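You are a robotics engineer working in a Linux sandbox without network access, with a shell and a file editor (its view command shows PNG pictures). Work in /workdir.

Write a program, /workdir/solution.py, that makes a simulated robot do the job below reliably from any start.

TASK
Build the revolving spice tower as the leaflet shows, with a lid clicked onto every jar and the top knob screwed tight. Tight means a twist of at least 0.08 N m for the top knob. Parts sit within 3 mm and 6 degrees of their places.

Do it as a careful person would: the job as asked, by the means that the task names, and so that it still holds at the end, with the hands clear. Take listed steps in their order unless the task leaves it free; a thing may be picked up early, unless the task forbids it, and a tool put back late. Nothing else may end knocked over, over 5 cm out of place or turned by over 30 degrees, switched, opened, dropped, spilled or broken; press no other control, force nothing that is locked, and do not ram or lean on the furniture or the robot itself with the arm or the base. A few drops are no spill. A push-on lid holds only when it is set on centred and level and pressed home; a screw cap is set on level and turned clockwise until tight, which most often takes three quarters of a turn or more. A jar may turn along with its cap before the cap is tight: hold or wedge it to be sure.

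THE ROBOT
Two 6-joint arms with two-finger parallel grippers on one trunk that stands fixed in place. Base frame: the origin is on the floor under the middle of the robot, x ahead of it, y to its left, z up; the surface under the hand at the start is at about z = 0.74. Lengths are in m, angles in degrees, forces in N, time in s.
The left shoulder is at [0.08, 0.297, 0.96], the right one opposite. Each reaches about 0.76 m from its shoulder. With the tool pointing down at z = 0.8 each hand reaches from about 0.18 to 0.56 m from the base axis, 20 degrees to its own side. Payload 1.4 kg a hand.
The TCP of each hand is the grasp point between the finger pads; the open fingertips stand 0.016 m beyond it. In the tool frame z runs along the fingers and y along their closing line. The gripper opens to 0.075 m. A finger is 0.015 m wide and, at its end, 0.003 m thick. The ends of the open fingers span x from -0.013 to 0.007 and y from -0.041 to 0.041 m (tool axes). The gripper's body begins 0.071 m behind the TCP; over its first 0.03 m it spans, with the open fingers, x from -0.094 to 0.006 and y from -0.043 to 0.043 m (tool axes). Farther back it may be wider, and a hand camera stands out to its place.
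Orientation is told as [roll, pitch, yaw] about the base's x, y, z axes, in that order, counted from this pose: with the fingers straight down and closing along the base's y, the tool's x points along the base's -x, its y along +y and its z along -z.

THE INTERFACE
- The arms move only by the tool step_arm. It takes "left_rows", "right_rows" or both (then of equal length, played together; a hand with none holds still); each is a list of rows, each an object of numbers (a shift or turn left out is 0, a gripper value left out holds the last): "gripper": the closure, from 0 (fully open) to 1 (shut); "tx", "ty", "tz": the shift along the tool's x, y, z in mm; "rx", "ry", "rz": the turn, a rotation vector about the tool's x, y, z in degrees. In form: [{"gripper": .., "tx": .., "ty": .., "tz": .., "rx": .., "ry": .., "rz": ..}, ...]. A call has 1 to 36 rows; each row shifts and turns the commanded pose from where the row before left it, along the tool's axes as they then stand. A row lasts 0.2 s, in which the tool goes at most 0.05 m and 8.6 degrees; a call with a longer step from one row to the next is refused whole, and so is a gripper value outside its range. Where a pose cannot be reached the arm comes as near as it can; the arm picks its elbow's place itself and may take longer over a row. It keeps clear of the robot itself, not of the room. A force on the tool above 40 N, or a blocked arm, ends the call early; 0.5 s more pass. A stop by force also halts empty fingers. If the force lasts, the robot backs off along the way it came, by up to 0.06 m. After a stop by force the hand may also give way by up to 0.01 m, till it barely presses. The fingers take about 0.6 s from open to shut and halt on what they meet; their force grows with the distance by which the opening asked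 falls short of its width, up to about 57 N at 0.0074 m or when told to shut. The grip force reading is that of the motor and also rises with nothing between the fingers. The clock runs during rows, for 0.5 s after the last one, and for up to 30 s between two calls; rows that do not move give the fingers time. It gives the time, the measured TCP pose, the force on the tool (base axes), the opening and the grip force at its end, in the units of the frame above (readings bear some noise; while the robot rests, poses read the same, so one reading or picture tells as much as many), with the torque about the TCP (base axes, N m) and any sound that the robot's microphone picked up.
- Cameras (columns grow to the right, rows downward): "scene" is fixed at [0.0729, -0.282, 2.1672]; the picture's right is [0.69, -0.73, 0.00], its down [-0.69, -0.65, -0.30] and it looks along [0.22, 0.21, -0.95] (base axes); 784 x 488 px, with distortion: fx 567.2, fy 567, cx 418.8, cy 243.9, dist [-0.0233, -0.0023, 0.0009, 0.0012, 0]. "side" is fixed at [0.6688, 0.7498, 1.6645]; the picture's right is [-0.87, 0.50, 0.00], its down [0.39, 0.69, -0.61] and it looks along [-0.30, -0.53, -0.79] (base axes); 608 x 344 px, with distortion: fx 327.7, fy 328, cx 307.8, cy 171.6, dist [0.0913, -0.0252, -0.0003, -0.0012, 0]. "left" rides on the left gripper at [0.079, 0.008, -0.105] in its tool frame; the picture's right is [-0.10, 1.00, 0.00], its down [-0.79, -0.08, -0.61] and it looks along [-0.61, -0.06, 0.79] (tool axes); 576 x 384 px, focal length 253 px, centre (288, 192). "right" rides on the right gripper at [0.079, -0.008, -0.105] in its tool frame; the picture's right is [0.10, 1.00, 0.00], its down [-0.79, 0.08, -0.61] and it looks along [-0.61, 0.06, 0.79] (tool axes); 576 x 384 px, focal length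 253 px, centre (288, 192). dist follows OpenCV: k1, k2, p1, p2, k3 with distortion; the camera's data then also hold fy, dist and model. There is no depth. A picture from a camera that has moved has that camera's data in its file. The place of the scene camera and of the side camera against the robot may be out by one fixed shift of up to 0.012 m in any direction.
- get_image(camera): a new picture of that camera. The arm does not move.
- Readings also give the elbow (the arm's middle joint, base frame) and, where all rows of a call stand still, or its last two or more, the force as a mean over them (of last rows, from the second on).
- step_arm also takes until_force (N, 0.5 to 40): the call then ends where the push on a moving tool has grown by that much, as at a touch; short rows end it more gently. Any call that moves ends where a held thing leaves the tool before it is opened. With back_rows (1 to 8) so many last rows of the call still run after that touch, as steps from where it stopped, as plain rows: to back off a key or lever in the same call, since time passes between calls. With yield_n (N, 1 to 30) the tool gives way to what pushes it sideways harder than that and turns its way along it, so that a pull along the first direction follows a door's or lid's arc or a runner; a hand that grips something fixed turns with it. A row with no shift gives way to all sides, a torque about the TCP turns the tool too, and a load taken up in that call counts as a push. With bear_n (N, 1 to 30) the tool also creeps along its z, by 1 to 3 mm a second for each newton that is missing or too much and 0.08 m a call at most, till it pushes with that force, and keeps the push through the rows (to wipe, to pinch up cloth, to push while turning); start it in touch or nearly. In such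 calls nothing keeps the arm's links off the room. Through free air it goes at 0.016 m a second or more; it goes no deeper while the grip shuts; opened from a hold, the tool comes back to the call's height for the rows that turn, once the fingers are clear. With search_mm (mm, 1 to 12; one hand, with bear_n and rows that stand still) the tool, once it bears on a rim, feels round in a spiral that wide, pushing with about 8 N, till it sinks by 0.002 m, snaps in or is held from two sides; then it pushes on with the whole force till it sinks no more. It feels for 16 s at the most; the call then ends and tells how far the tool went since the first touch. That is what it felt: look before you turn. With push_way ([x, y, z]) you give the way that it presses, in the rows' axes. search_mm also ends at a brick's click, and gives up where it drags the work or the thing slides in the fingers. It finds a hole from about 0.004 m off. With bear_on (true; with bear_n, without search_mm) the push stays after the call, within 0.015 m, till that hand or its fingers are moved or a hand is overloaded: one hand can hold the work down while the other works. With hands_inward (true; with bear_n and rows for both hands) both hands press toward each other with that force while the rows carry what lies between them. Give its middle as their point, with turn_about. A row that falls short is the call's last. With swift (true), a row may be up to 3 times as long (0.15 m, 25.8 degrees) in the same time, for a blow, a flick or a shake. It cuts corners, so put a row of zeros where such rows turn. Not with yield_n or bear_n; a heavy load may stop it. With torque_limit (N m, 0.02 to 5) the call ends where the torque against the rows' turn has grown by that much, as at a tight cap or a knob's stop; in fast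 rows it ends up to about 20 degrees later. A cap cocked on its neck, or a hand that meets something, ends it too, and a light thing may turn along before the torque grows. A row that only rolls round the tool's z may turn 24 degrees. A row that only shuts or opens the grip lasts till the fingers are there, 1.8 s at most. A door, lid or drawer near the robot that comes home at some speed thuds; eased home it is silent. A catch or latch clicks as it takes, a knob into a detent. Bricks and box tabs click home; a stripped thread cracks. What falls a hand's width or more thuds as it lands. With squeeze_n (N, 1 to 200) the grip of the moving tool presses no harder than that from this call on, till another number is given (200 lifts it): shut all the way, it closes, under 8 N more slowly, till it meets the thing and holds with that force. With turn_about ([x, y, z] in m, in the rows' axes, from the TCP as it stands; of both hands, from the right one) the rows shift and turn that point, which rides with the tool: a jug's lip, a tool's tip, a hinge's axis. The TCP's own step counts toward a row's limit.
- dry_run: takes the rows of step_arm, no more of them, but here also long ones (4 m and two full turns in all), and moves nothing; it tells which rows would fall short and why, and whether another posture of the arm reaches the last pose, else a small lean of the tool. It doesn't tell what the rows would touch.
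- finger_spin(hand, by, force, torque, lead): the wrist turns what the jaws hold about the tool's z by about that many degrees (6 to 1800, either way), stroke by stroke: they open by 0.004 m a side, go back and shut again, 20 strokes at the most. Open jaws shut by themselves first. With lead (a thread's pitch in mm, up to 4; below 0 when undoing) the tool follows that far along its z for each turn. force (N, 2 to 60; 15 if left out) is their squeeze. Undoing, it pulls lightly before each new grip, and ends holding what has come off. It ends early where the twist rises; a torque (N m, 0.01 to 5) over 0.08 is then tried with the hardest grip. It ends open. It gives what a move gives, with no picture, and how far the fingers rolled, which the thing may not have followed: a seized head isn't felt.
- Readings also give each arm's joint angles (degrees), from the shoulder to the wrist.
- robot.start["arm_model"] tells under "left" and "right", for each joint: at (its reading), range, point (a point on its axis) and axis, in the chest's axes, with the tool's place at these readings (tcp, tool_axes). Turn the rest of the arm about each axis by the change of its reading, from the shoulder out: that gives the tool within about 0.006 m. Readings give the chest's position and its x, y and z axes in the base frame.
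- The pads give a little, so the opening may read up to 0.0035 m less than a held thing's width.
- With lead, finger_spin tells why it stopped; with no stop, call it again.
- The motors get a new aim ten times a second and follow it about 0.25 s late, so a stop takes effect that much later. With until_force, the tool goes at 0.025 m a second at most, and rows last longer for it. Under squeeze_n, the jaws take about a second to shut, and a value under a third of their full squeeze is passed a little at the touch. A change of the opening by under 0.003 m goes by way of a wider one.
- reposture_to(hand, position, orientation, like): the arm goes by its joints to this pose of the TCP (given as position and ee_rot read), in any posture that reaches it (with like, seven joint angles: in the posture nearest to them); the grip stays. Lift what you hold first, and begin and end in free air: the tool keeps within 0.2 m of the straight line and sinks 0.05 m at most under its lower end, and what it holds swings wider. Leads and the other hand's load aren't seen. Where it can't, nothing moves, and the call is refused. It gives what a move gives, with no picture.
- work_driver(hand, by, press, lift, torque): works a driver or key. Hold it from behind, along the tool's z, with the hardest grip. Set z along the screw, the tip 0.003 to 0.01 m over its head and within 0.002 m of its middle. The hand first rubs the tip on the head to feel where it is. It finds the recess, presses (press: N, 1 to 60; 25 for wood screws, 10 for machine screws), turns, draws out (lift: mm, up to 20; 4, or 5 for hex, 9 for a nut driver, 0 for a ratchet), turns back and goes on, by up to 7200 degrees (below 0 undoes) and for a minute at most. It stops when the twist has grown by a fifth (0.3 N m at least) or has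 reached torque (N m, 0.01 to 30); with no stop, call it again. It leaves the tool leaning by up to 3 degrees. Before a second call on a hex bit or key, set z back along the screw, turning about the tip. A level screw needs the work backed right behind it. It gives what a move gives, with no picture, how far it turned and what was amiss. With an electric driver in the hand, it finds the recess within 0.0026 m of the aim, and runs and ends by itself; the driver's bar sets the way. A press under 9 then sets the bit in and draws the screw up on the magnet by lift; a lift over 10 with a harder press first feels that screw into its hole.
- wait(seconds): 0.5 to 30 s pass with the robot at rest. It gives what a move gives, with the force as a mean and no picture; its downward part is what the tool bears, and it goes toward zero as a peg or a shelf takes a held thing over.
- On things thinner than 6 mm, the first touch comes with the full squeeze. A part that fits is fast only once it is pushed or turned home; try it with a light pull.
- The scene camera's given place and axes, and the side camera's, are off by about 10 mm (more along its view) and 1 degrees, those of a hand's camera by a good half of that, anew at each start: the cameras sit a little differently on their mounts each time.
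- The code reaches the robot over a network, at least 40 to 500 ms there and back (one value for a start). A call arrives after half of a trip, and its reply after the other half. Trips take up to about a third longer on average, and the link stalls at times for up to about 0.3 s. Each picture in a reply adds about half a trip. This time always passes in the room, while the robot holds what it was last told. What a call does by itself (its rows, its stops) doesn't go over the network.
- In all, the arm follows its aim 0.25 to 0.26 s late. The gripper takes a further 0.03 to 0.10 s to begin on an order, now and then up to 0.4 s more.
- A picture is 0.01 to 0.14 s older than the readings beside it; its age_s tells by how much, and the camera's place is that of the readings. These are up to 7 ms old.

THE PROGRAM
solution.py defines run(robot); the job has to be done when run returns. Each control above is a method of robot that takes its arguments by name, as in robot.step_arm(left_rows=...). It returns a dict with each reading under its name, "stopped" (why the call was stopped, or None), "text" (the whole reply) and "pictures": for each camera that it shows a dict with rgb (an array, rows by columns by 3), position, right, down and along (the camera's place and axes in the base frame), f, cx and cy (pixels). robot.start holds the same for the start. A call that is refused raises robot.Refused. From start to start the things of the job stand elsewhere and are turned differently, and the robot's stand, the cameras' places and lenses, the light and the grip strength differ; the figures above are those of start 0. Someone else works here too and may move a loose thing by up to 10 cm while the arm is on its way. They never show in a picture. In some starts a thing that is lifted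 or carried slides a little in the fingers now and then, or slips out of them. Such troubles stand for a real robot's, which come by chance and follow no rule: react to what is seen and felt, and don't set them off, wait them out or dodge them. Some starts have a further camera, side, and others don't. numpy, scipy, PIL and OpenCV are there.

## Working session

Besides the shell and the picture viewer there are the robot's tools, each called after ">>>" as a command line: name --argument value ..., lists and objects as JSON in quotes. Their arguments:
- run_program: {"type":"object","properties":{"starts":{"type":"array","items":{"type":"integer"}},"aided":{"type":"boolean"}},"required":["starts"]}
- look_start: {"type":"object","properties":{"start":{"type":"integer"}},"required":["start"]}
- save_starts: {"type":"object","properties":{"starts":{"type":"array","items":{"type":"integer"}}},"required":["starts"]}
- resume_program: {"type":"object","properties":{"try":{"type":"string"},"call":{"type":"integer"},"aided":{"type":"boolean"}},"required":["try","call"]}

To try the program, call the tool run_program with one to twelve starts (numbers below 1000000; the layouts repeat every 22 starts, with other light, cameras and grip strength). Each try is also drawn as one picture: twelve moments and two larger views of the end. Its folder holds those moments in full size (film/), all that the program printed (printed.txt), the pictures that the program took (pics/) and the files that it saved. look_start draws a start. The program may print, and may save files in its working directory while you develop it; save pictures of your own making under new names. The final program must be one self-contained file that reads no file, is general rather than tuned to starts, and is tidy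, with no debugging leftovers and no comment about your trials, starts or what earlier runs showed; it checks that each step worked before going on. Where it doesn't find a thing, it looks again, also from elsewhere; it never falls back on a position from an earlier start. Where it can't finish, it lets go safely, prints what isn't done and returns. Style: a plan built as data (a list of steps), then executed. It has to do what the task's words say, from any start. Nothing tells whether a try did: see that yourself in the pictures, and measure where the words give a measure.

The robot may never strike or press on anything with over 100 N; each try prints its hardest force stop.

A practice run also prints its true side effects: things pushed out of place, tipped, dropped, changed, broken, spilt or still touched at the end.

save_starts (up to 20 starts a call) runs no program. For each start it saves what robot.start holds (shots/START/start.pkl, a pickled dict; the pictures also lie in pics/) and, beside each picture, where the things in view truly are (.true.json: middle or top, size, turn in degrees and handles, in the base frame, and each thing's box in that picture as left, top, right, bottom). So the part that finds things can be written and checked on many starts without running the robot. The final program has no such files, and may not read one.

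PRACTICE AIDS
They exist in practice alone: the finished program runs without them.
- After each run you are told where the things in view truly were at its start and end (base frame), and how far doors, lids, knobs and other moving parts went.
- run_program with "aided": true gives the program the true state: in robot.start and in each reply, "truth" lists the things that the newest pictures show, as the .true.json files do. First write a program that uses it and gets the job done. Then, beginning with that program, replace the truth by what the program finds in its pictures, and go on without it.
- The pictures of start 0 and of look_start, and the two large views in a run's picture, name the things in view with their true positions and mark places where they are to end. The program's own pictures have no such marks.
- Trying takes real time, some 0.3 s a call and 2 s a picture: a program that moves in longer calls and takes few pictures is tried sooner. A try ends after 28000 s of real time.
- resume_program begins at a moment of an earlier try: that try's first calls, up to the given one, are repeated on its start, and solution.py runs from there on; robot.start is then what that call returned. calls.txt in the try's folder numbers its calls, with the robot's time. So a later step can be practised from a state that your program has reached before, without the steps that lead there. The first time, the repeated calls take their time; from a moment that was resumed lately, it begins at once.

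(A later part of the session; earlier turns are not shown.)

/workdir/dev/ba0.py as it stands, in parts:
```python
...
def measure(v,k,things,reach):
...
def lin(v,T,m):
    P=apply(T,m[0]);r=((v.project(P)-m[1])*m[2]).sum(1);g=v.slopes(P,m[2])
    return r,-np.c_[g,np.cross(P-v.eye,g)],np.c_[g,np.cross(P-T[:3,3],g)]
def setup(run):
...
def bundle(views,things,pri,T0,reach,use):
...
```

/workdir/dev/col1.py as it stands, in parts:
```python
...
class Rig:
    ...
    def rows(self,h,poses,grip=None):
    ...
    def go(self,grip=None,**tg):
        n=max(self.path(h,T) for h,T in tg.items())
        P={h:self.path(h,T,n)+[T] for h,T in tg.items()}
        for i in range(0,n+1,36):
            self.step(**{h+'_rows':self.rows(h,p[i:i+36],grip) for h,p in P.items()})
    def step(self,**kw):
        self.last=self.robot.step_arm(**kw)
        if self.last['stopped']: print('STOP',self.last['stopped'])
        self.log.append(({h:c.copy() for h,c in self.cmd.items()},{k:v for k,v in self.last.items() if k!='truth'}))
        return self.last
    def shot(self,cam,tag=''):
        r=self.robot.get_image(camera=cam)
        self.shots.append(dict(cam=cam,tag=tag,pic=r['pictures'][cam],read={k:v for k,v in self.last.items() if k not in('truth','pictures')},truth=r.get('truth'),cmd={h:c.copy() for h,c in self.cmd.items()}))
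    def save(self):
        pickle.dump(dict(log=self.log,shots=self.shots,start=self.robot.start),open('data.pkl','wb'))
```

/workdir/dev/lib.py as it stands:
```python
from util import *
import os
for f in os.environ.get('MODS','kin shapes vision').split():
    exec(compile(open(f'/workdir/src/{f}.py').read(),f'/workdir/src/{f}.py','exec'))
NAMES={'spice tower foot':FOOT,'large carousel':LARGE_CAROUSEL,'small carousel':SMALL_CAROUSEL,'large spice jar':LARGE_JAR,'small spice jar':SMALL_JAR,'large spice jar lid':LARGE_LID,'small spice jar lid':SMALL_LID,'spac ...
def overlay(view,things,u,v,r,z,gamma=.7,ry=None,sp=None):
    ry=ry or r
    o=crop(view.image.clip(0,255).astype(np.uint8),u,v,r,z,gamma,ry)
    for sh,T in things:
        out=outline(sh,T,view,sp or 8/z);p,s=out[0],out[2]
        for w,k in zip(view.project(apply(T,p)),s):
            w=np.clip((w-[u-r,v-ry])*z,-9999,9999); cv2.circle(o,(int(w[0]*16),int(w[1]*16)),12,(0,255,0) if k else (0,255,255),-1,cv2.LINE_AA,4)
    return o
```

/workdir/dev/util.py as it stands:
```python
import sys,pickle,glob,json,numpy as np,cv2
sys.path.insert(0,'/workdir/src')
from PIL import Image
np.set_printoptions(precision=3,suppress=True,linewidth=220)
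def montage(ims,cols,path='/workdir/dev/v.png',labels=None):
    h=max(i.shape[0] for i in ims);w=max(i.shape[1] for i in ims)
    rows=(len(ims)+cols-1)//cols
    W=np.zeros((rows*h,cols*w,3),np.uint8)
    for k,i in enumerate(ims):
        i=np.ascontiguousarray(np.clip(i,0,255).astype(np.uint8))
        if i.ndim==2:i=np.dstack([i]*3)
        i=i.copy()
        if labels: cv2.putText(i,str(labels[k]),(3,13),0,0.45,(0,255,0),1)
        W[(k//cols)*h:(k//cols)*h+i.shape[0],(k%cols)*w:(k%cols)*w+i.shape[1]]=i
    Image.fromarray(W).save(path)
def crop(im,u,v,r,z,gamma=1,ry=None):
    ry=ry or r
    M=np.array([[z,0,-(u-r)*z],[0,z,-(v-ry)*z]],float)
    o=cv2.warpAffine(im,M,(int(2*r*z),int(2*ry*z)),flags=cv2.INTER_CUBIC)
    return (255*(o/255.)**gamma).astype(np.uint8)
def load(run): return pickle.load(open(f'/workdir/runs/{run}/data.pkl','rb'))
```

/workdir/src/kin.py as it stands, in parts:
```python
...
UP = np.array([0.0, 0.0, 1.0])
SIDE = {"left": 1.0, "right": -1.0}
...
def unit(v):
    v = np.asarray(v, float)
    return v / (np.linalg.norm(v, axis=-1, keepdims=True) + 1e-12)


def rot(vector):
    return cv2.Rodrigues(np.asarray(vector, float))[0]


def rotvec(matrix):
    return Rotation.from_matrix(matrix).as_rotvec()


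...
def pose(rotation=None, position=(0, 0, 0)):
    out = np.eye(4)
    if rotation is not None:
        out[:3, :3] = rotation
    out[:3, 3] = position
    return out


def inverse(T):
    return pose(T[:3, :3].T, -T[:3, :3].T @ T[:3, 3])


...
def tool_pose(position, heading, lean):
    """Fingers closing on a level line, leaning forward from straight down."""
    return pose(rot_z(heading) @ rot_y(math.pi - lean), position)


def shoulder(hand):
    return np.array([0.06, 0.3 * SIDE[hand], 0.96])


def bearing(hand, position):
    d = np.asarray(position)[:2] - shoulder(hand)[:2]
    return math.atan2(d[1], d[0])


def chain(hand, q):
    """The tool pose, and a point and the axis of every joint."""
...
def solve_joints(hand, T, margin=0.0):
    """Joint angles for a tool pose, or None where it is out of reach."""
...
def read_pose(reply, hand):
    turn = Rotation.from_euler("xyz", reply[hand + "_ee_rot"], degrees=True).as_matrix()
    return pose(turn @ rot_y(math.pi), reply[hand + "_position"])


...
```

View /workdir/dev/v.png

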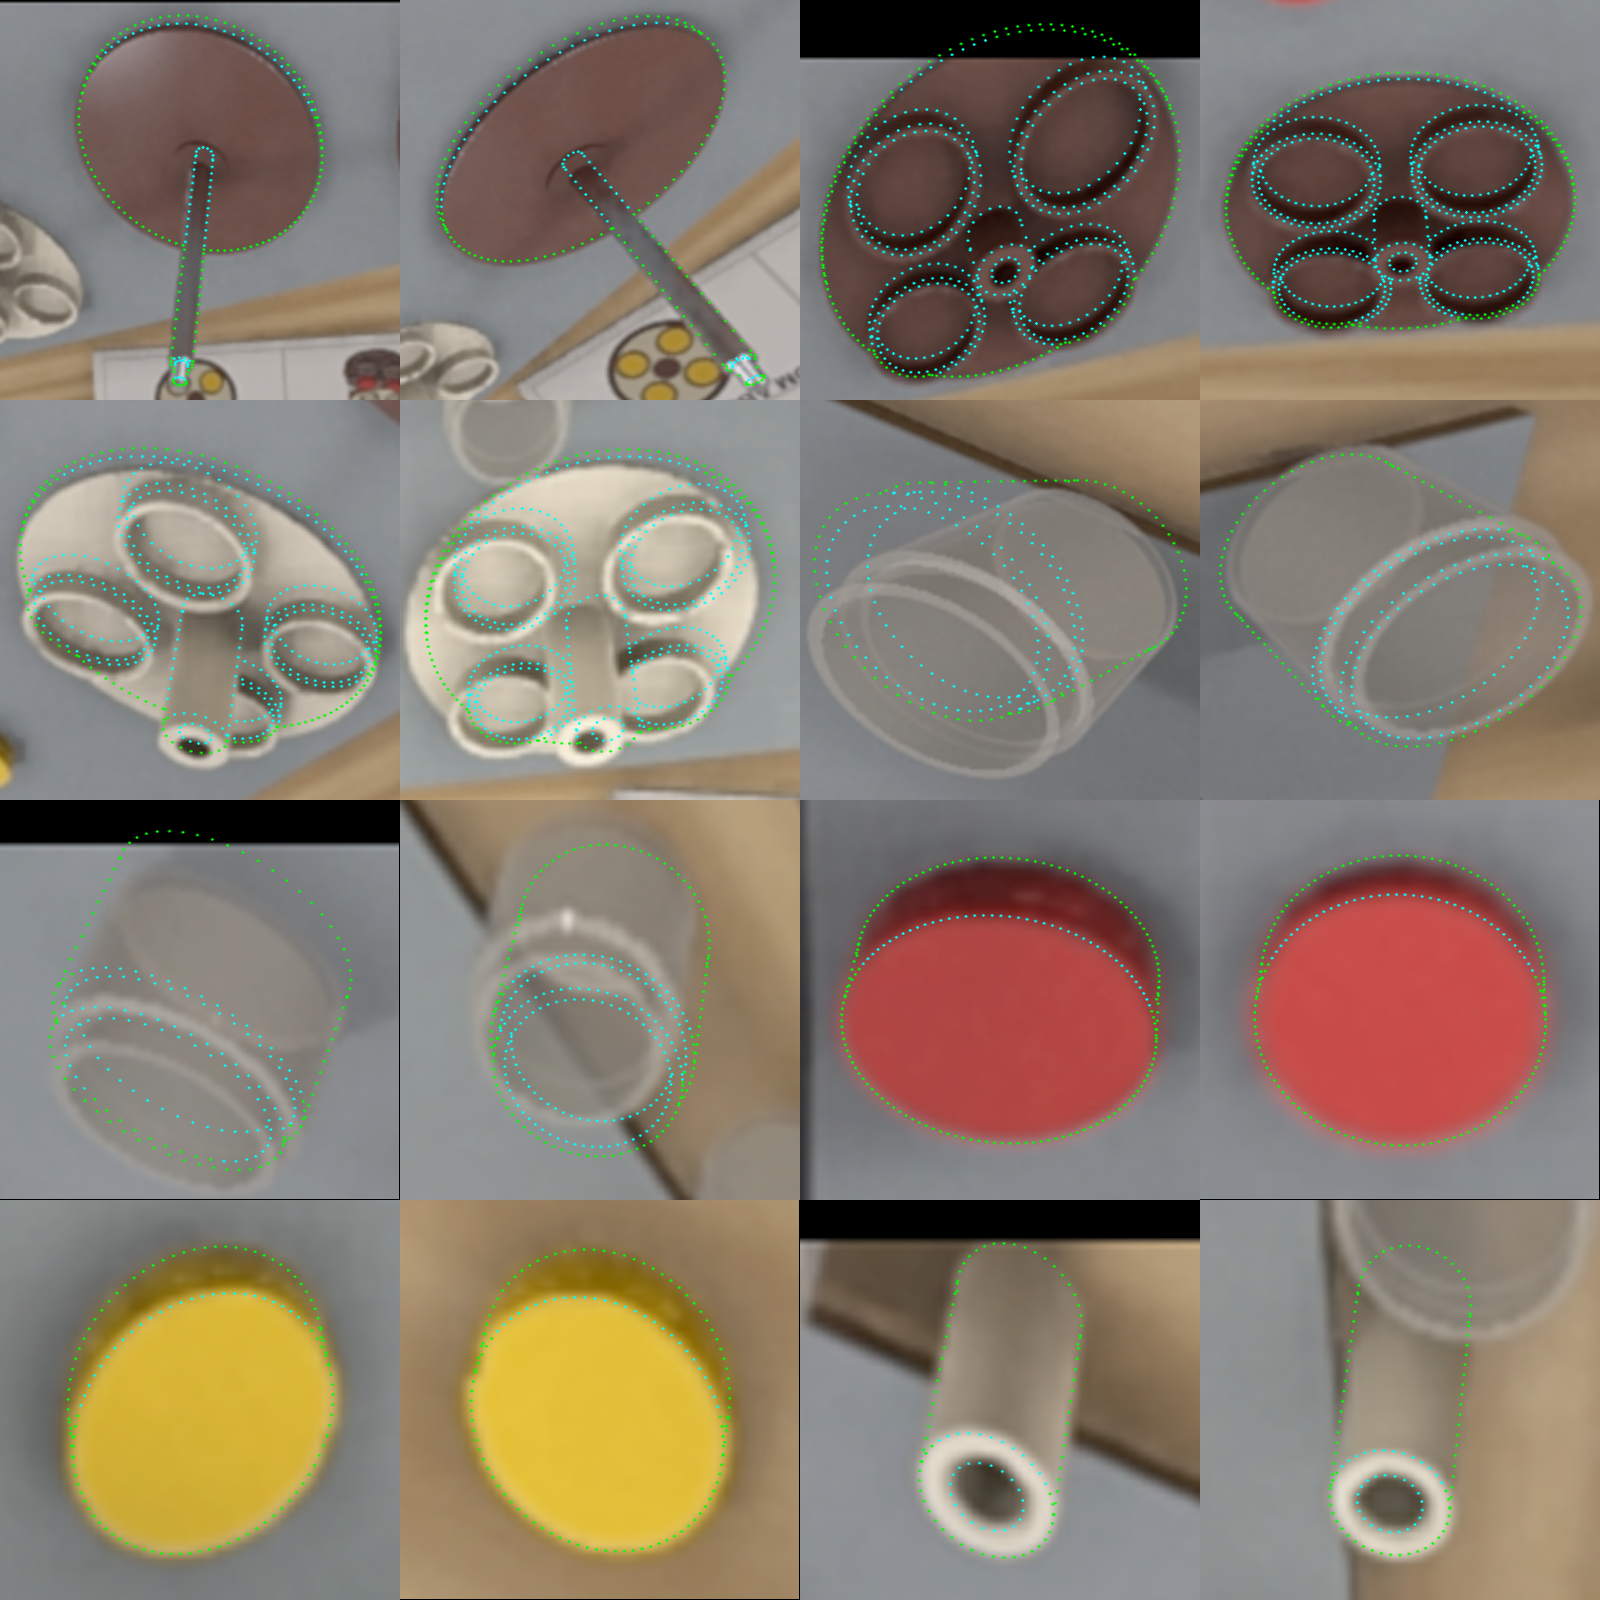

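```bash
cd /workdir/dev; cat > ba1.py <<'E'
from ba0 import *
out=[];acc={}
for s in (9,1,6,3):
    views,things,pri,T0=setup(f'004_start{s}')
    for r in(14,12,10,8,6,4,3):obs=bundle(views,things,pri,T0,r,lambda s:s=='line' or not s.clear)
    for i,v in enumerate(views):
        r=np.concatenate([lin(v,things[k][1],m)[0] for j,k,m in obs if j==i]);v.q=np.median(abs(r))
        if v.camera in SIDE: out.append(dict(s=s,h=v.camera,T=v.T,X=v.X,read=v.shot['read'],cmd=v.shot['cmd'],cov=v.cov,q=v.q))
        else: print('scene',(v.T[:3,3]-v.given[:3,3])*1e3,np.degrees(rotvec(v.T[:3,:3]@v.given[:3,:3].T)),v.q)
        if v.q<.35 and v.camera in SIDE:
            for k,(sh,T) in enumerate(things):
                if sh=='line' or np.linalg.norm(v.eye-T[:3,3]-UP*sh.height/2)>.32: continue
                m=measure(v,k,things,2)
                if not m: continue
                r,Jc,Jo=lin(v,T,m);g=Jo[:,:3]@T[:3,:3]
                for p,gi,ri,tag in zip(m[0],g,r,m[3]):
                    tb=sh.tubes[tag//10];pk=abs(tb[:2]).sum()>0
                    acc.setdefault((sh.name,20+tag%10 if pk else tag),[]).append([gi[:2]@unit(p[:2]-tb[:2]),gi[2]*(tag%10<4),gi[:2]@unit(tb[:2]),-ri])
    print(np.array([v.q for v in views]).round(2),[ (T[:2,3].round(4),round(math.degrees(rotvec(T[:3,:3])[2]),2)) for sh,T in things if sh=='line'])
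    pickle.dump(([(v.camera,v.shot['pic'],v.T) for v in views if v.q<.35],[(sh.name,T) for sh,T in things if sh!='line']),open(f'ba_{s}.pkl','wb'))
pickle.dump(out,open('poses.pkl','wb'))
for k,a in sorted(acc.items()):
    a=np.array(a);x=least_squares(lambda x:np.r_[a[:,:3]@x*1e-3-a[:,3],x*.01],np.zeros(3),loss='cauchy',f_scale=.3)
    print(k[0],k[1],len(a),x.x.round(2),np.median(abs(x.fun)).round(2))
E
time python3 ba1.py
```

```text
((509.0070495605469, 40.2120361328125), (298.16015625, 756.39111328125), 0.12836119532585144)
35 14 26392 0.9173598258613269
35 12 26329 0.7831852381602208
35 10 26298 0.6979925528749644
35 8 26305 0.5994232070538474
35 6 26277 0.49110074880394017
35 4 26192 0.41536660191731867
35 3 25943 0.38534592079662855
scene [ 5.854  9.16  10.463] [-1.464  1.101  0.322] 0.35278066234152905
[0.41 0.35 0.46 0.43 0.47 0.39 0.32 0.37 0.34 0.42 0.43 0.34 0.38 0.4  0.32 0.49 0.51 0.56 0.34 0.35 0.35 0.43 0.37 0.34 0.3  0.39 0.27 0.35 0.38 0.39 0.27 0.37 0.35 0.32 0.33] [(array([0.508, 0.42 ]), -0.06), (array([0.36, 0.04]), 89.9), (array([ 0.51 , -0.343]), -179.96), (array([0.66 , 0.041]), -89.92)]
((457.16156005859375, 89.70062255859375), (758.3580322265625, 298.68377685546875), 89.72525787353516)
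36 14 26209 0.978542820357606
36 12 26128 0.7912666421519629
36 10 26137 0.7039099551687324
36 8 26140 0.6204670613419923
36 6 26163 0.5251659670327524
36 4 26029 0.44688443320711996
36 3 25706 0.4110784965709047
scene [ 6.781 -6.097  3.103] [-1.514  0.43   0.025] 0.337514569472069
[0.45 0.33 0.34 0.37 0.5  0.41 0.45 0.41 0.46 0.37 0.54 0.44 0.43 0.3  0.47 0.56 0.36 0.47 0.39 0.42 0.56 0.65 0.61 0.35 0.29 0.34 0.36 0.2  0.3  0.32 0.43 0.35 0.32 0.32 0.39 0.5 ] [(array([0.309, 0.09 ]), 90.01), (array([ 0.456, -0.292]), 179.93), (array([0.61 , 0.089]), -89.93), (array([0.459, 0.471]), -0.14)]
((512.461669921875, -53.361572265625), (294.6116638183594, 751.8697509765625), 0.9811004400253296)
36 14 22525 0.9086637984126815
36 12 22272 0.7338465745788469
36 10 22210 0.6554512571963538
36 8 22183 0.5690830827994072
36 6 22151 0.4880169328842661
36 4 22044 0.4223235747280819
36 3 21828 0.3857101209149692
scene [ 0.072 13.088 21.138] [-0.948  0.474 -1.006] 0.3676383668611993
[0.37 0.31 0.37 0.47 0.46 0.42 0.44 0.39 0.37 0.42 0.3  0.3  0.45 0.34 0.36 0.28 0.72 0.51 0.34 0.37 0.31 0.42 0.31 0.35 0.15 0.41 0.36 0.39 0.23 0.37 0.31 0.43 0.31 0.37 0.33 0.29] [(array([0.506, 0.32 ]), -0.26), (array([ 0.361, -0.056]), 89.86), (array([ 0.519, -0.445]), -179.92), (array([ 0.66 , -0.051]), -89.82)]
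((407.5229797363281, 36.503662109375), (762.5416870117188, 299.19415283203125), 89.88850402832031)
40 14 31891 0.996146290052081
40 12 31945 0.7826058182899979
40 10 31951 0.7011188973015716
40 8 31937 0.6138518729606458
40 6 31878 0.5213642679236481
40 4 31670 0.44804592518267583
40 3 31389 0.4160929272298721
scene [-0.493 15.076 -7.658] [-0.465 -0.052  0.149] 0.3478402759128095
[0.49 0.41 0.35 0.48 0.46 0.43 0.43 0.36 0.42 0.34 0.44 0.36 0.39 0.37 0.43 0.47 0.39 0.45 0.38 0.22 0.33 0.61 0.54 0.76 0.41 0.39 0.46 0.4  0.4  0.38 0.32 0.41 0.44 0.41 0.37 0.33 0.35 0.35 0.45 0.43] [(array([0.26 , 0.037]), 89.95), (array([ 0.407, -0.342]), 179.89), (array([0.56 , 0.036]), -89.97), (array([0.408, 0.421]), -0.1)]
foot 0 144 [ 0.14 -0.33  0.  ] 0.12
foot 10 23 [0.15 0.64 0.  ] 0.44
foot 11 3 [-0.98  7.26  0.  ] 0.02
foot 14 110 [0.65 0.   0.  ] 0.36
foot 20 26 [0.05 0.19 0.  ] 0.21
foot 21 20 [-0.73 -1.27  0.  ] 0.73
foot 24 8 [-0.42  0.    0.  ] 0.29
large jar 0 56 [-0.3  -0.04  0.  ] 0.82
large jar 1 48 [0.05 1.24 0.  ] 0.43
large jar 4 46 [-0.19  0.    0.  ] 0.68
large jar 10 68 [-0.05  0.33  0.  ] 0.49
large jar 11 67 [-0.08  0.37  0.  ] 0.91
large jar 12 95 [-0.07  0.05  0.  ] 0.62
large jar 13 36 [ 0.35 -0.03  0.  ] 0.58
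large jar 14 9 [-0.13  0.    0.  ] 0.23
red lid 0 71 [ 0.12 -0.35  0.  ] 0.22
red lid 1 29 [0.05 1.49 0.  ] 0.13
red lid 4 4 [0.08 0.   0.  ] 0.0
small jar 0 24 [ 0.48 -0.89  0.  ] 0.6
small jar 1 10 [-1.91 -1.73  0.  ] 0.17
small jar 4 11 [-1.78  0.    0.  ] 0.15
small jar 10 31 [ 0.21 -0.53  0.  ] 0.65
small jar 11 21 [-0.   -0.25  0.  ] 0.8
small jar 12 33 [-0.12  0.27  0.  ] 0.93
small jar 13 18 [ 0.69 -0.57  0.  ] 0.31
small jar 14 2 [0.41 0.   0.  ] 0.0
yellow lid 0 69 [ 0.08 -0.18  0.  ] 0.11
yellow lid 1 37 [0.04 1.04 0.  ] 0.17
yellow lid 4 8 [0.08 0.   0.  ] 0.13
real	0m24.884s
user	0m27.539s
sys	0m0.587s
```

```bash
cd /workdir/dev; sed -i 's/v.q<.35/v.q<.5/g' ba1.py; python3 ba1.py | grep -E "^(foot|large|small|red|yel|spa)" | awk '{printf "%s | ", $0; if (NR%3==0) print ""}'
```

```text
foot 0 496 [ 0.18 -0.44  0.  ] 0.16 | foot 1 25 [-0.02  5.18  0.  ] 0.15 | foot 4 2 [-0.04  0.    0.  ] 0.0 | 
foot 10 88 [-0.2  -0.18  0.  ] 0.95 | foot 11 10 [-1.  7.  0.] 0.05 | foot 14 418 [0.58 0.   0.  ] 0.45 | 
foot 20 102 [0.02 0.14 0.  ] 0.53 | foot 21 70 [-0.26 -0.92  0.  ] 0.96 | foot 24 32 [0.1 0.  0. ] 0.79 | 
large jar 0 66 [-0.27 -0.11  0.  ] 0.97 | large jar 1 51 [0.05 1.31 0.  ] 0.45 | large jar 4 52 [-0.18  0.    0.  ] 0.86 | 
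large jar 10 81 [0.02 0.3  0.  ] 0.45 | large jar 11 76 [-0.1  0.5  0. ] 0.72 | large jar 12 106 [-0.07  0.13  0.  ] 0.61 | 
large jar 13 37 [ 0.38 -0.05  0.  ] 0.53 | large jar 14 10 [-0.14  0.    0.  ] 0.24 | red lid 0 71 [ 0.12 -0.35  0.  ] 0.22 | 
red lid 1 29 [0.05 1.49 0.  ] 0.13 | red lid 4 4 [0.08 0.   0.  ] 0.0 | small jar 0 42 [-0.94 -3.11  0.  ] 0.54 | 
small jar 1 25 [-1.74 -3.6   0.  ] 0.4 | small jar 4 20 [-0.62  0.    0.  ] 0.79 | small jar 10 52 [-0.3 -0.9  0. ] 0.71 | 
small jar 11 34 [0.12 0.28 0.  ] 0.61 | small jar 12 51 [0.09 0.83 0.  ] 0.67 | small jar 13 26 [ 0.76 -0.95  0.  ] 0.36 | 
small jar 14 3 [-0.21  0.    0.  ] 0.02 | spacer tube 0 28 [0.02 0.34 0.  ] 0.12 | spacer tube 1 11 [0.46 1.3  0.  ] 0.08 | 
spacer tube 2 15 [ 0.26 -1.14  0.  ] 0.07 | spacer tube 4 22 [0.34 0.   0.  ] 0.17 | yellow lid 0 81 [ 0.11 -0.21  0.  ] 0.11 | 
yellow lid 1 46 [-0.01  1.12  0.  ] 0.2 | yellow lid 4 10 [0.07 0.   0.  ] 0.11 | 
```

```bash
cd /workdir/dev; cat > km.py <<'E'
from lib import *
from scipy.optimize import least_squares
D=pickle.load(open('poses.pkl','rb'))
np.set_printoptions(precision=1)
for s in (9,1):
  for h in SIDE:
    print(s,h)
    for d in D:
        if d['s']!=s or d['h']!=h: continue
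        Tr=read_pose(d['read'],h);Tt=d['T']@inverse(d['X']);q=solve_joints(h,Tr,-1);qt=solve_joints(h,Tt,-1);qc=solve_joints(h,d['cmd'][h],-1)
        print(np.degrees(q).round().astype(int),np.degrees(qt-q),np.degrees(q-qc),(Tt[:3,3]-Tr[:3,3])*1e3,round(d['q'],2))
E
python3 km.py
```

```text
9 left
[14 10 95 75 90 14] [-0.5  0.8 -1.4  1.8 -0.6 -0.2] [ 0.2 -0.3  0.3 -0.3  0.3 -0. ] [-0.9  0.8  3.2] 0.41
[  7  21  77  55  71 -33] [-0.6  0.7 -0.9  1.8 -0.7 -0.4] [ 0.5  0.9 -1.1  0.5  0.7  0.4] [-2.9  3.  -1.7] 0.46
[53 19 72 79 95 26] [-0.7  0.6 -1.1  1.9 -0.6 -0.5] [ 0.4 -0.2  2.1 -1.3  0.2 -0.4] [-0.3  5.   1. ] 0.43
[-22  18  74  66  80 -23] [-0.1  0.6 -0.9  1.7 -0.8  0.1] [ 0.2 -0.3  0.3  0.3  0.4  0.5] [-2.5 -2.9 -0.6] 0.47
[ 50 -18 111  60 109  32] [-0.5  0.2 -0.3  1.3 -0.5 -0.5] [-0.2 -0.2  0.5 -0.3 -0.1 -0.8] [-2.2  4.2 -1.4] 0.39
[ 18 -12  99  82  89  -7] [-0.5  0.6 -1.   1.6 -0.7 -0.4] [ 0.4 -1.1  2.  -1.5  0.6  0.2] [-2.8  0.8  2.2] 0.32
[  7 -34 112  80 108  38] [ 0.5  0.3 -0.4  1.2 -0.6  0.4] [-0.1 -0.6  0.4 -0.3 -0.3 -0.9] [-3.5 -2.8 -0.2] 0.37
[ 38  21  65  72  78 -28] [-1.1  1.2 -1.7  2.2 -0.8 -0.9] [ 0.1 -1.2  1.   0.3  0.9  0.4] [ 2.1  6.1 -1.2] 0.34
[ 54   4  89  69  87 -12] [-0.3  0.8 -1.9  3.  -0.3 -0.1] [ 0.2  0.   0.6 -0.   1.   0.3] [-2.3  4.8  3.8] 0.42
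[24 21 63 72 96 13] [-0.4  0.6 -1.2  1.8 -0.9 -0.5] [ 0.9 -0.7  0.8 -0.7  0.4  0. ] [-2.7  1.8  0. ] 0.43
[ 25  -7 104  81  91  14] [-0.8  0.6 -1.1  1.5 -0.6 -0.5] [ 0.   0.5 -0.2 -1.   0.8 -0.1] [-1.3  2.1  3.1] 0.34
[ 10  -7  94  74 101  27] [-0.3  0.5 -0.9  1.5 -1.  -0.4] [ 0.3 -0.5  0.7  0.3 -0.3 -0.6] [-3.4 -0.4  0.9] 0.38
[ 21 -16 113  77  88 -31] [-1.   0.6 -0.8  1.4 -0.6 -0.6] [-0.   0.3 -0.3 -0.7  0.7  0.5] [-1.8  2.5  1.9] 0.4
[ 44  26  66  66  79 -27] [-1.1  1.2 -2.3  3.  -0.8 -1. ] [ 0.1 -1.   1.5 -0.3  1.  -0.5] [2.2 7.2 0.2] 0.32
[-34  12  79  82  92  17] [ 0.5  0.8 -1.8  2.3 -0.9  0.6] [ 0.2  0.   0.1 -0.8 -0.3 -0.7] [ 0.5 -6.3  4. ] 0.49
[29 48 39 61 91  0] [-0.6  0.3  0.7  0.  -1.2 -0.7] [ 0.6 -0.9 -0.1 -0.2  0.6  0.2] [-0.3  3.5 -6.6] 0.51
[  8  20 113  46  90  -1] [-0.1  0.6 -1.   1.5 -0.5 -0. ] [-0.5 -1.4 -0.4  0.5  0.4 -0.5] [-1.2 -0.6  1.7] 0.56
[-31  35 102  42  90  -1] [-0.4  2.2 -4.2  5.2 -1.6 -0.1] [-0.1 -0.9  0.2 -0.7 -0.  -0.5] [ 0.4 -2.4  3.7] 0.34
9 right
[ 25   9  83  63  85 -11] [-0.  -2.2  1.6 -0.9  0.6  2.7] [-0.1 -0.5  1.3 -0.1  0.4 -0.2] [-4.4 -1.9  5.6] 0.35
[-27 -16 108  81  88 -23] [-2.6 -1.3 -0.6  0.3  0.1 -0. ] [ 1.3 -0.4  0.5 -1.1  0.3  1.4] [-4.9 -6.9  6. ] 0.35
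[ 62  29  64  78  88 -17] [ 1.  -1.4  1.2 -1.1  1.   3.8] [-0.4 -0.6  1.9 -0.8  0.4 -0.4] [-6.4  2.3  3.7] 0.43
[  2 -22 115  67  65 -51] [-1.2 -1.8  0.   0.9  0.3  1.3] [ 1.3  0.1 -0.3 -0.1  1.7  1.2] [-5.6 -5.3  5. ] 0.37
[ 36  -7 109  66  84 -24] [ 0.2 -2.2  1.  -0.4  0.7  2.9] [-0.2 -0.2  0.9  0.   0.1 -0.3] [-4.  -2.   4.4] 0.34
[ 32  -6 105  81  91 -31] [ 0.2 -2.2  0.8 -0.3  0.7  3.1] [-0.2  1.  -0.1 -0.8  0.9  0.5] [-4.2 -2.1  4.3] 0.3
[-11  36  54  68  78 -30] [-0.5 -2.   2.4 -1.7  0.4  2.1] [ 0.5 -2.   2.4 -0.4  1.1  0.4] [-3.4 -3.5  4.5] 0.39
[  0  -6 106  75  92  23] [-0.6 -2.5  1.1 -0.7  0.7  2.2] [ 0.5  0.6 -0.7 -0.4  0.3  0.3] [-2.4 -2.7  4. ] 0.27
[ 20  11  83  68 101  29] [-0.1 -1.9  1.2 -0.7  0.5  2.7] [ 0.8 -0.1  0.3  0.4  0.6  0.8] [-1.8 -0.8  6.1] 0.35
[ 56  40  37  77  74 -30] [ 0.4 -2.2  3.1 -2.1  1.   3.3] [-0.3  0.6 -0.6  0.   0.9  0.1] [-3.5 -0.6  3.9] 0.38
[49 34 53 81 92  5] [ 0.9 -2.1  2.6 -1.7  0.8  3.4] [ 0.3  0.3  1.4 -0.9  0.2 -0.4] [-6.6  3.   3.6] 0.39
[-3  9 90 74 92 14] [-0.2 -2.1  1.3 -1.   0.7  2.4] [ 0.4  0.  -0.1  0.3  0.4 -0. ] [-1.8 -1.5  4.5] 0.27
[ 51   1  89  69  82 -19] [ 0.9 -1.9  0.8 -0.4  1.3  3.8] [-0.2  0.8  1.6 -0.1  0.9  0.2] [-6.1 -0.9  5.8] 0.37
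[ 24  -4  99  73  84 -28] [ 0.1 -2.   0.6 -0.1  0.6  2.8] [ 0.9  0.5 -0.8 -0.   0.6  1.1] [-4.6 -1.2  5.6] 0.35
[ 12 -19 109  75 101  37] [ 0.2 -2.4  0.5 -0.1  0.6  2.7] [ 0.5  0.3 -0.2 -0.5  0.3 -0.1] [-2.8 -0.1  5.4] 0.32
[-20   1 102  82  93 -19] [-1.7 -1.8  1.  -1.4  0.5  0.8] [ 0.7 -0.7  0.5 -0.4  0.8  1.1] [-2.5 -6.9  1.6] 0.33
1 left
[-7  5 95 80 90 -8] [ 0.7  2.3 -3.   3.5  0.6 -1.5] [ 0.4 -0.3  0.2 -0.3  0.5 -0.2] [-0.8 -0.3  4.5] 0.45
[  7  21  78  55  71 -34] [ 0.4  2.8 -4.   4.7  1.  -2. ] [ 0.8  0.4  0.   0.2  0.9 -0.1] [-1.4  1.5 -4. ] 0.37
[53 19 72 79 95 26] [-0.8  1.9 -2.4  3.7  0.7 -3. ] [ 0.6 -0.3  2.9 -1.5  0.  -0.4] [ 3.3 10.9 -0.2] 0.5
[ 12   9  82  69  76 -35] [-0.3  2.3 -2.8  3.8  0.7 -2.4] [ 0.7  0.4  0.6 -1.2  1.   0.6] [-1.4  6.  -2.3] 0.41
[ 51 -18 111  61 109  33] [-1.3  1.2 -0.9  2.2  0.2 -3.5] [ 0.5  0.4  0.4  0.1  0.1 -0.1] [ 1.9 10.9 -2.5] 0.45
[ 18 -12  99  82  90  -7] [-0.2  2.  -2.2  3.1  0.7 -2.6] [ 1.2 -1.   2.3 -1.5  1.2  0.4] [-1.6  5.8  2.9] 0.41
[  8 -34 112  80 108  37] [-1.   1.4 -0.7  1.5 -0.1 -3.4] [ 0.4 -0.2  0.2 -0.  -0.2 -1.3] [-3.8  4.9 -0.9] 0.46
[ 39  21  67  71  79 -29] [-1.   2.9 -4.1  5.   0.5 -3.1] [ 0.3 -1.5  2.9 -1.1  1.1  0.1] [ 4.1 10.5 -2.8] 0.37
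[-14  -5 108  83  91 -10] [ 1.1  2.2 -2.6  2.9  0.4 -1.3] [ 0.5  0.9 -0.7 -0.5 -0.1 -0.6] [ 0.5 -1.2  5.6] 0.54
[ 55   2  91  69  87 -11] [-1.7  2.  -2.6  4.3  0.4 -3.9] [ 1.2 -1.3  2.3 -0.5  1.   0.9] [ 7.1 12.7  0.7] 0.44
[24 20 65 71 96 12] [ 0.1  2.5 -3.6  4.2  0.6 -2.2] [ 0.8 -1.5  1.9 -1.   0.1 -0.8] [-2.8  3.8 -2.1] 0.43
[ 25  -8 104  81  91  14] [-0.7  1.9 -2.1  2.8  0.9 -2.8] [ 0.1  0.1  0.5 -0.4  0.9 -0.3] [0.3 8.  3.5] 0.3
[ 10  -7  94  74 101  27] [ 0.1  1.8 -2.   2.9  0.3 -2.4] [ 0.4 -0.8  1.5 -0.3 -0.3 -1.1] [-3.6  2.7  0.2] 0.47
[ 21 -16 114  77  88 -32] [-0.9  2.9 -3.   3.4  0.8 -2.8] [-0.2  0.1  0.3 -0.4  0.9 -0.2] [2.2 6.5 5.5] 0.56
[ 45  25  68  65  79 -27] [-0.6  2.4 -3.4  4.6  0.8 -2.8] [ 0.5 -1.8  3.3 -1.3  1.  -0.3] [ 2.8  9.6 -3.5] 0.36
[-33  13  78  82  92  17] [ 1.6  2.6 -3.7  4.3  0.6 -0.7] [ 0.7  0.3 -0.4 -0.7 -0.  -0.4] [ 0.7 -7.5  2.6] 0.47
[ 19 -16 104  64  71 -31] [-0.5  1.6 -1.6  3.3  0.8 -2.4] [0.5 0.1 0.1 0.2 1.2 0.7] [-2.3  7.6 -2.4] 0.39
[27 47 42 77 91  0] [ 0.   4.4 -8.   6.5  0.8 -2.3] [ 1.1 -2.2  4.4 -1.9  0.8  0.4] [-1.5  5.1 -0.5] 0.42
[ 23   6 132  40  91   0] [-0.7  1.8 -2.6  3.6  0.8 -3.1] [ 0.3 -1.2  0.3 -0.2  0.9 -0.4] [1.1 7.4 4. ] 0.56
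[-41  22 111  45  90  -1] [ 1.4  1.2 -2.1  3.8  0.4 -0.6] [-0.2 -0.5 -0.9 -0.1  0.2 -0.7] [-0.  -7.6  3.9] 0.65
1 right
[-14   7  99  74  90 -14] [ 0.4  1.  -1.7  2.3  0.8  0.2] [ 0.1  0.4 -0.4  0.4  0.2  0.2] [-2.1  0.3  3.9] 0.33
[-34  -1  99  72  84 -32] [-0.2 -1.2 -0.3  2.9  0.9  0.5] [-0.1 -0.1 -0.3  0.7  0.7  0.8] [-12.2   4.1   6.4] 0.61
[ 26   9  82  64  85 -10] [-0.6  0.9 -1.1  2.2  0.6 -0.7] [ 0.5 -0.1  0.5  0.4  0.   0.5] [-1.4 -7.4 -1.9] 0.35
[-27 -15 106  82  87 -23] [ 0.6  1.  -1.3  2.1  0.7  0.4] [ 0.8  1.3 -1.1 -0.1  0.3  0.9] [-3.2  1.8  3.1] 0.29
[ 62  29  63  79  87 -17] [-0.3  0.4 -0.5  2.3  1.3 -0.5] [-0.5 -0.8  1.1  0.1 -0.4 -0.3] [ 2.  -9.9  0. ] 0.34
[ 36  -7 109  66  84 -24] [-0.8  0.7 -0.9  2.3  0.9 -0.9] [-0.8 -0.3  0.6  0.3 -0.6 -0.6] [-0.4 -8.7  1.1] 0.36
[ 32  -6 104  82  90 -31] [-0.4  1.  -1.1  1.9  1.4 -0.4] [-0.4  1.2 -0.9  0.   0.1  0.2] [ 0.6 -6.5  2.9] 0.2
[ -1  -6 105  76  92  22] [ 0.4  0.9 -1.1  1.8  0.8  0.1] [ 0.2  0.3 -0.9  0.7 -0.2 -0.2] [-2.6 -0.7  2. ] 0.3
[ 18  10  84  68 100  29] [-0.2  0.8 -1.1  2.1  0.8 -0.4] [-0.3 -0.2  0.8  0.3 -0.7 -0. ] [-2.9 -4.8 -0.2] 0.32
[ 56  40  37  77  73 -30] [-0.6  3.  -5.3  5.1  1.1 -0.8] [-0.5  0.3 -0.4  0.1 -0.1  0.3] [ 4.6 -9.3 -3.6] 0.43
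[-3 10 89 74 92 13] [ 0.6  1.1 -1.7  2.4  0.9  0.3] [ 0.1  1.  -0.9  0.7 -0.  -0.2] [-2.8  0.6  2.1] 0.35
[ 24  -4  99  74  83 -28] [-0.4  1.  -1.3  2.3  0.8 -0.7] [ 0.7  0.7 -0.8  0.4 -0.2  0.9] [-1.8 -6.1  1.5] 0.32
[ 11 -18 108  76 101  37] [ 0.3  0.8 -0.7  1.6  0.9  0. ] [ 0.4  1.  -1.3  0.3 -0.3 -0.3] [-3.1 -2.   0.1] 0.32
[ 35  36  47  74  75 -30] [-0.6  2.1 -3.8  4.2  1.  -0.7] [-0.5  0.6 -1.3  1.5  0.1 -0. ] [ 0.5 -9.3 -1.8] 0.39Traceback (most recent call last):
  File "/workdir/dev/km.py", line 11, in <module>
    print(np.degrees(q).round().astype(int),np.degrees(qt-q),np.degrees(q-qc),(Tt[:3,3]-Tr[:3,3])*1e3,round(d['q'],2))
                                                       ~~^~
TypeError: unsupported operand type(s) for -: 'NoneType' and 'float'
```

```bash
cd /workdir/dev; cat > km.py <<'E'
from lib import *
from scipy.optimize import least_squares
def loads(h,q):
    T,P,A=chain(h,q)
    ms=[(1.2,(P[1]+P[2])/2,1),(0.85,(P[2]+P[3])/2,2),(0.45,(P[3]+P[4])/2,3),(1.0,P[4]+.05*T[:3,2],5)]
    return np.array([sum(np.cross(c-P[j],-9.81*m*UP)@A[j] for m,c,k in ms if k>=j) for j in range(6)])
def model(h,q,x,dq=None):
    T=chain(h,q+x[:6]+x[12:18]*loads(h,q)+(x[24:30]*np.tanh(dq/.003) if dq is not None else 0))[0]
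    S=pose(None,shoulder(h))
    return S@pose(rot(x[9:12]),x[6:9])@inverse(S)@T@pose(rot(x[21:24]),x[18:21])
def fit(DD,h,sig):
    sig=np.array(sig,float);ii=np.nonzero(sig)[0]
    for d in DD:
        d['qq']=solve_joints(h,read_pose(d['read'],h),-1);d['dq']=d['qq']-solve_joints(h,d['cmd'][h],-1)
    def errs(x):
        E=[]
        for d in DD:
            T=model(h,d['qq'],x,d['dq']);Tt=d['T']@inverse(d['X']);E.append(np.r_[(Tt[:3,3]-T[:3,3])*1e3,np.degrees(rotvec(Tt[:3,:3]@T[:3,:3].T))])
        return np.array(E)
    def full(y): x=np.zeros(30);x[ii]=y*sig[ii];return x
    y=least_squares(lambda y:np.r_[(errs(full(y))/[1,1,1,.25,.25,.25]).ravel(),y],np.zeros(len(ii)),loss='soft_l1',max_nfev=12).x
    return full(y),errs(full(y))
if __name__=='__main__':
  D=pickle.load(open('poses.pkl','rb'))
  np.set_printoptions(precision=2)
  z=[0]*3
  for name,sig in (('off+flex',[.05]*6+z+z+[0,.003,.003,.01,.01,0]+z*4),('tool+flex',z*4+[0,.003,.003,.01,.01,0]+[.02]*3+[.1]*3+z*2),('off+base',[.05]*6+[.02]*3+z*7),('off+base+flex',[.05]*6+[.02]*3+z+[0,.003,.003,.01,.01,0]+z*4),('all',[.05]*6+[.02]*3+[.02]*3+[0,.003,.003,.01,.01,0]+[.002]*3+[.005]*3+[.005]*6)):
    print(name)
    for s in (9,1,6,3):
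      for h in SIDE:
        DD=[d for d in D if d['s']==s and d['h']==h and d['q']<.5]
        x,E=fit(DD,h,sig)
        print(s,h[0],np.median(abs(E),0)*1.48,*([np.degrees(x[:6]).round(1),(x[6:9]*1e3).round(1),np.degrees(x[13:17])] if name=='off+base+flex' else [np.degrees(x[9:11]),x[18:21]*1e3,np.degrees(x[24:])] if name=='all' else []))
E
time python3 km.py
```

```text
off+flex
9 l [1.5  2.48 1.19 0.28 0.11 0.12]
9 r [0.9  3.41 1.09 0.17 0.31 0.22]
1 l [2.3  4.82 1.32 0.29 0.45 0.18]
1 r [1.03 3.81 0.55 0.2  0.22 0.1 ]
6 l [1.09 2.16 1.26 0.24 0.35 0.17]
6 r [1.33 5.55 1.73 0.2  0.27 0.23]
3 l [0.94 3.41 0.84 0.46 0.22 0.21]
3 r [0.8  3.44 2.04 0.27 0.37 0.16]
tool+flex
9 l [1.8  1.53 0.97 0.35 0.13 0.13]
9 r [2.76 6.37 1.56 0.18 0.22 0.24]
1 l [3.46 5.1  1.16 0.23 0.64 0.19]
1 r [2.53 4.14 0.74 0.6  0.38 0.16]
6 l [1.31 1.49 1.44 0.37 0.21 0.21]
6 r [3.12 5.53 2.12 0.17 0.29 0.17]
3 l [1.67 2.21 0.94 0.55 0.18 0.26]
3 r [2.53 5.42 1.76 0.66 0.67 0.18]
off+base
9 l [0.97 0.9  1.07 0.23 0.28 0.12]
9 r [0.9  1.54 0.75 0.12 0.2  0.21]
1 l [1.08 1.27 1.2  0.37 0.28 0.18]
1 r [0.67 0.82 0.61 0.19 0.31 0.13]
6 l [0.81 1.77 0.7  0.32 0.17 0.21]
6 r [1.33 1.5  1.4  0.16 0.25 0.22]
3 l [0.66 1.98 1.24 0.52 0.25 0.24]
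3 r [0.84 1.92 1.34 0.62 0.28 0.19]
off+base+flex
9 l [1.09 1.27 0.9  0.21 0.21 0.12] [-0.4 -0.7 -0.8  1.8 -0.7 -0.2] [ 5.1 -0.8 -0.3] [0.07 0.14 0.22 1.12]
9 r [0.83 1.42 0.58 0.11 0.13 0.23] [ 0.1 -0.6  0.  -1.6  0.7  2.8] [-8.2 -4.   3.7] [0.07 0.01 0.47 0.69]
1 l [0.58 1.01 0.82 0.19 0.2  0.15] [ 0.6 -0.6 -1.1  3.7  0.8 -1.6] [12.2  0.2 -2.2] [0.07 0.11 0.48 1.87]
1 r [0.49 1.1  0.61 0.2  0.2  0.14] [ 0.1 -1.   0.   2.   1.  -0.1] [7.4 0.3 0. ] [0.09 0.05 0.51 1.21]
6 l [0.69 1.64 0.63 0.36 0.19 0.2 ] [ 0.1 -0.7 -0.6 -0.9  0.1 -0. ] [-5.3  1.5  1.4] [0.06 0.11 0.38 0.88]
6 r [1.2  1.31 1.13 0.13 0.2  0.23] [-0.5  0.1 -0.6 -1.1 -0.7 -1.1] [-9.9 -2.6  6.1] [0.07 0.   0.68 1.17]
3 l [0.78 1.09 0.72 0.36 0.41 0.2 ] [-0.  -0.8 -1.3  2.4 -0.6 -2.7] [ 6.5 -0.4 -3. ] [0.08 0.14 0.51 1.98]
3 r [0.73 1.7  0.66 0.47 0.28 0.19] [ 0.5 -0.8  0.2 -1.7  1.3  2.5] [-8.7 -3.3  3.5] [0.08 0.01 0.32 0.95]
all
9 l [0.38 0.54 0.69 0.07 0.11 0.11] [ 0.1  -0.35] [ 1.23 -0.08 -4.21] [ 0.13 -0.05 -0.07  0.01  0.05  0.08]
9 r [0.59 0.5  0.43 0.13 0.11 0.1 ] [-0.05 -0.15] [ 1.07 -0.15 -0.86] [ 0.18 -0.03 -0.05 -0.03  0.04  0.05]
1 l [0.45 1.05 0.59 0.08 0.09 0.21] [-0.04 -0.38] [ 1.47 -0.14 -1.47] [0.22 0.04 0.05 0.06 0.09 0.06]
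1 r [0.18 0.4  0.52 0.08 0.09 0.07] [-0.03 -0.58] [ 1.1   0.33 -2.18] [ 0.1   0.02  0.03 -0.03  0.11  0.04]
6 l [0.57 0.6  0.53 0.11 0.12 0.16] [-0.3  -0.66] [ 1.97 -0.67 -0.92] [ 0.15  0.08  0.01 -0.01  0.08  0.09]
6 r [1.33 0.66 0.75 0.1  0.14 0.19] [-0.28 -0.23] [ 1.76  0.71 -1.45] [ 0.04 -0.03 -0.08 -0.05  0.1   0.  ]
3 l [0.43 0.82 0.72 0.14 0.15 0.18] [ 0.11 -0.82] [ 0.89 -0.48 -2.29] [0.14 0.06 0.04 0.09 0.17 0.05]
3 r [0.73 0.53 0.9  0.13 0.14 0.14] [ 0.04 -0.95] [ 1.32  0.33 -2.28] [ 0.16 -0.06 -0.08 -0.04  0.05  0.1 ]
real	0m42.620s
user	0m42.732s
sys	0m0.048s
```

```bash
cd /workdir
cat > dev/exp2.py <<'E'
def look_pose(h,target,turn,height):
    best=None
    for lean in np.radians(np.arange(-10,51,5)):
        hd=bearing(h,target)+turn
        back=(height+0.09-0.75)*math.tan(lean+math.radians(15))
        T=tool_pose([0,0,0],hd,lean); c=T[:3,:3]@[.079,0,-.105]
        T[:3,3]=[target[0]-back*math.cos(hd)-c[0],target[1]-back*math.sin(hd)-c[1],height]
        if solve_joints(h,T,np.radians(4)) is not None and T[0,3]+c[0]>0.1: return T
def run(robot):
    t0=time.time()
    g=Rig(robot); rad=np.radians
    truth=robot.start['truth']; foot=np.array([t for t in truth if 'foot' in t['name']][0]['centre'])
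    park={h:tool_pose([0.12,0.56*s,1.0],s*rad(75),rad(10)) for h,s in SIDE.items()}
    g.go(**park); g.shot('scene','parked')
    if 'side' in robot.start['pictures']: g.shot('side','parked')
    for h,s in SIDE.items():
        for dx,dy,turn,z in((-.17,.42,20,.98),(0.03,.45,-20,1.0),(.17,.33,10,.98),(0,.15,-25,1.02),(-.15,.2,35,1.0),(-.17,0,-15,.98),(-.03,0,20,1.0)):
            T=look_pose(h,foot+[dx,dy*s,0],rad(turn)*s,z)
            if T is None: continue
            g.go(**{h:T}); g.shot(h,'cal')
            if dy==.45:
                g.step(**{h+'_rows':[{'gripper':.6}]*2}); g.shot(h,'grip'); g.step(**{h+'_rows':[{'gripper':0}]*2})
        g.go(**{h:park[h]})
    g.ident=len(g.log)
    for r,lean in((.55,35),(.3,15)):
        B={h:tool_pose(shoulder(h)+[r*math.cos(rad(80)),s*r*math.sin(rad(80)),0.0],s*rad(80),rad(lean)) for h,s in SIDE.items()}
        g.go(**B); q={h:solve_joints(h,B[h]) for h in SIDE}
        seq=[(5,5),(0,10)]+[(-.5,1)]*9+[(.3,1)]*12+[(-6,2),(6,2),(-6,12),(6,12),(0,30)] if r>.5 else [(5,5)]+[(-.7,1)]*6+[(5,5),(-5,5)]
        for d,n in seq:
            dq=rad(d)*np.array([1,1,-1,1,1,1])
            g.step(**{h+'_rows':g.rows(h,[chain(h,q[h]+dq*k/n)[0] for k in range(1,n+1)]) for h in SIDE})
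            for h in SIDE: q[h]=q[h]+dq
    g.save(); print(g.ident,round(time.time()-t0))
E
cat src/kin.py dev/col1.py dev/exp2.py > solution.py
```

```text
(no output)
```

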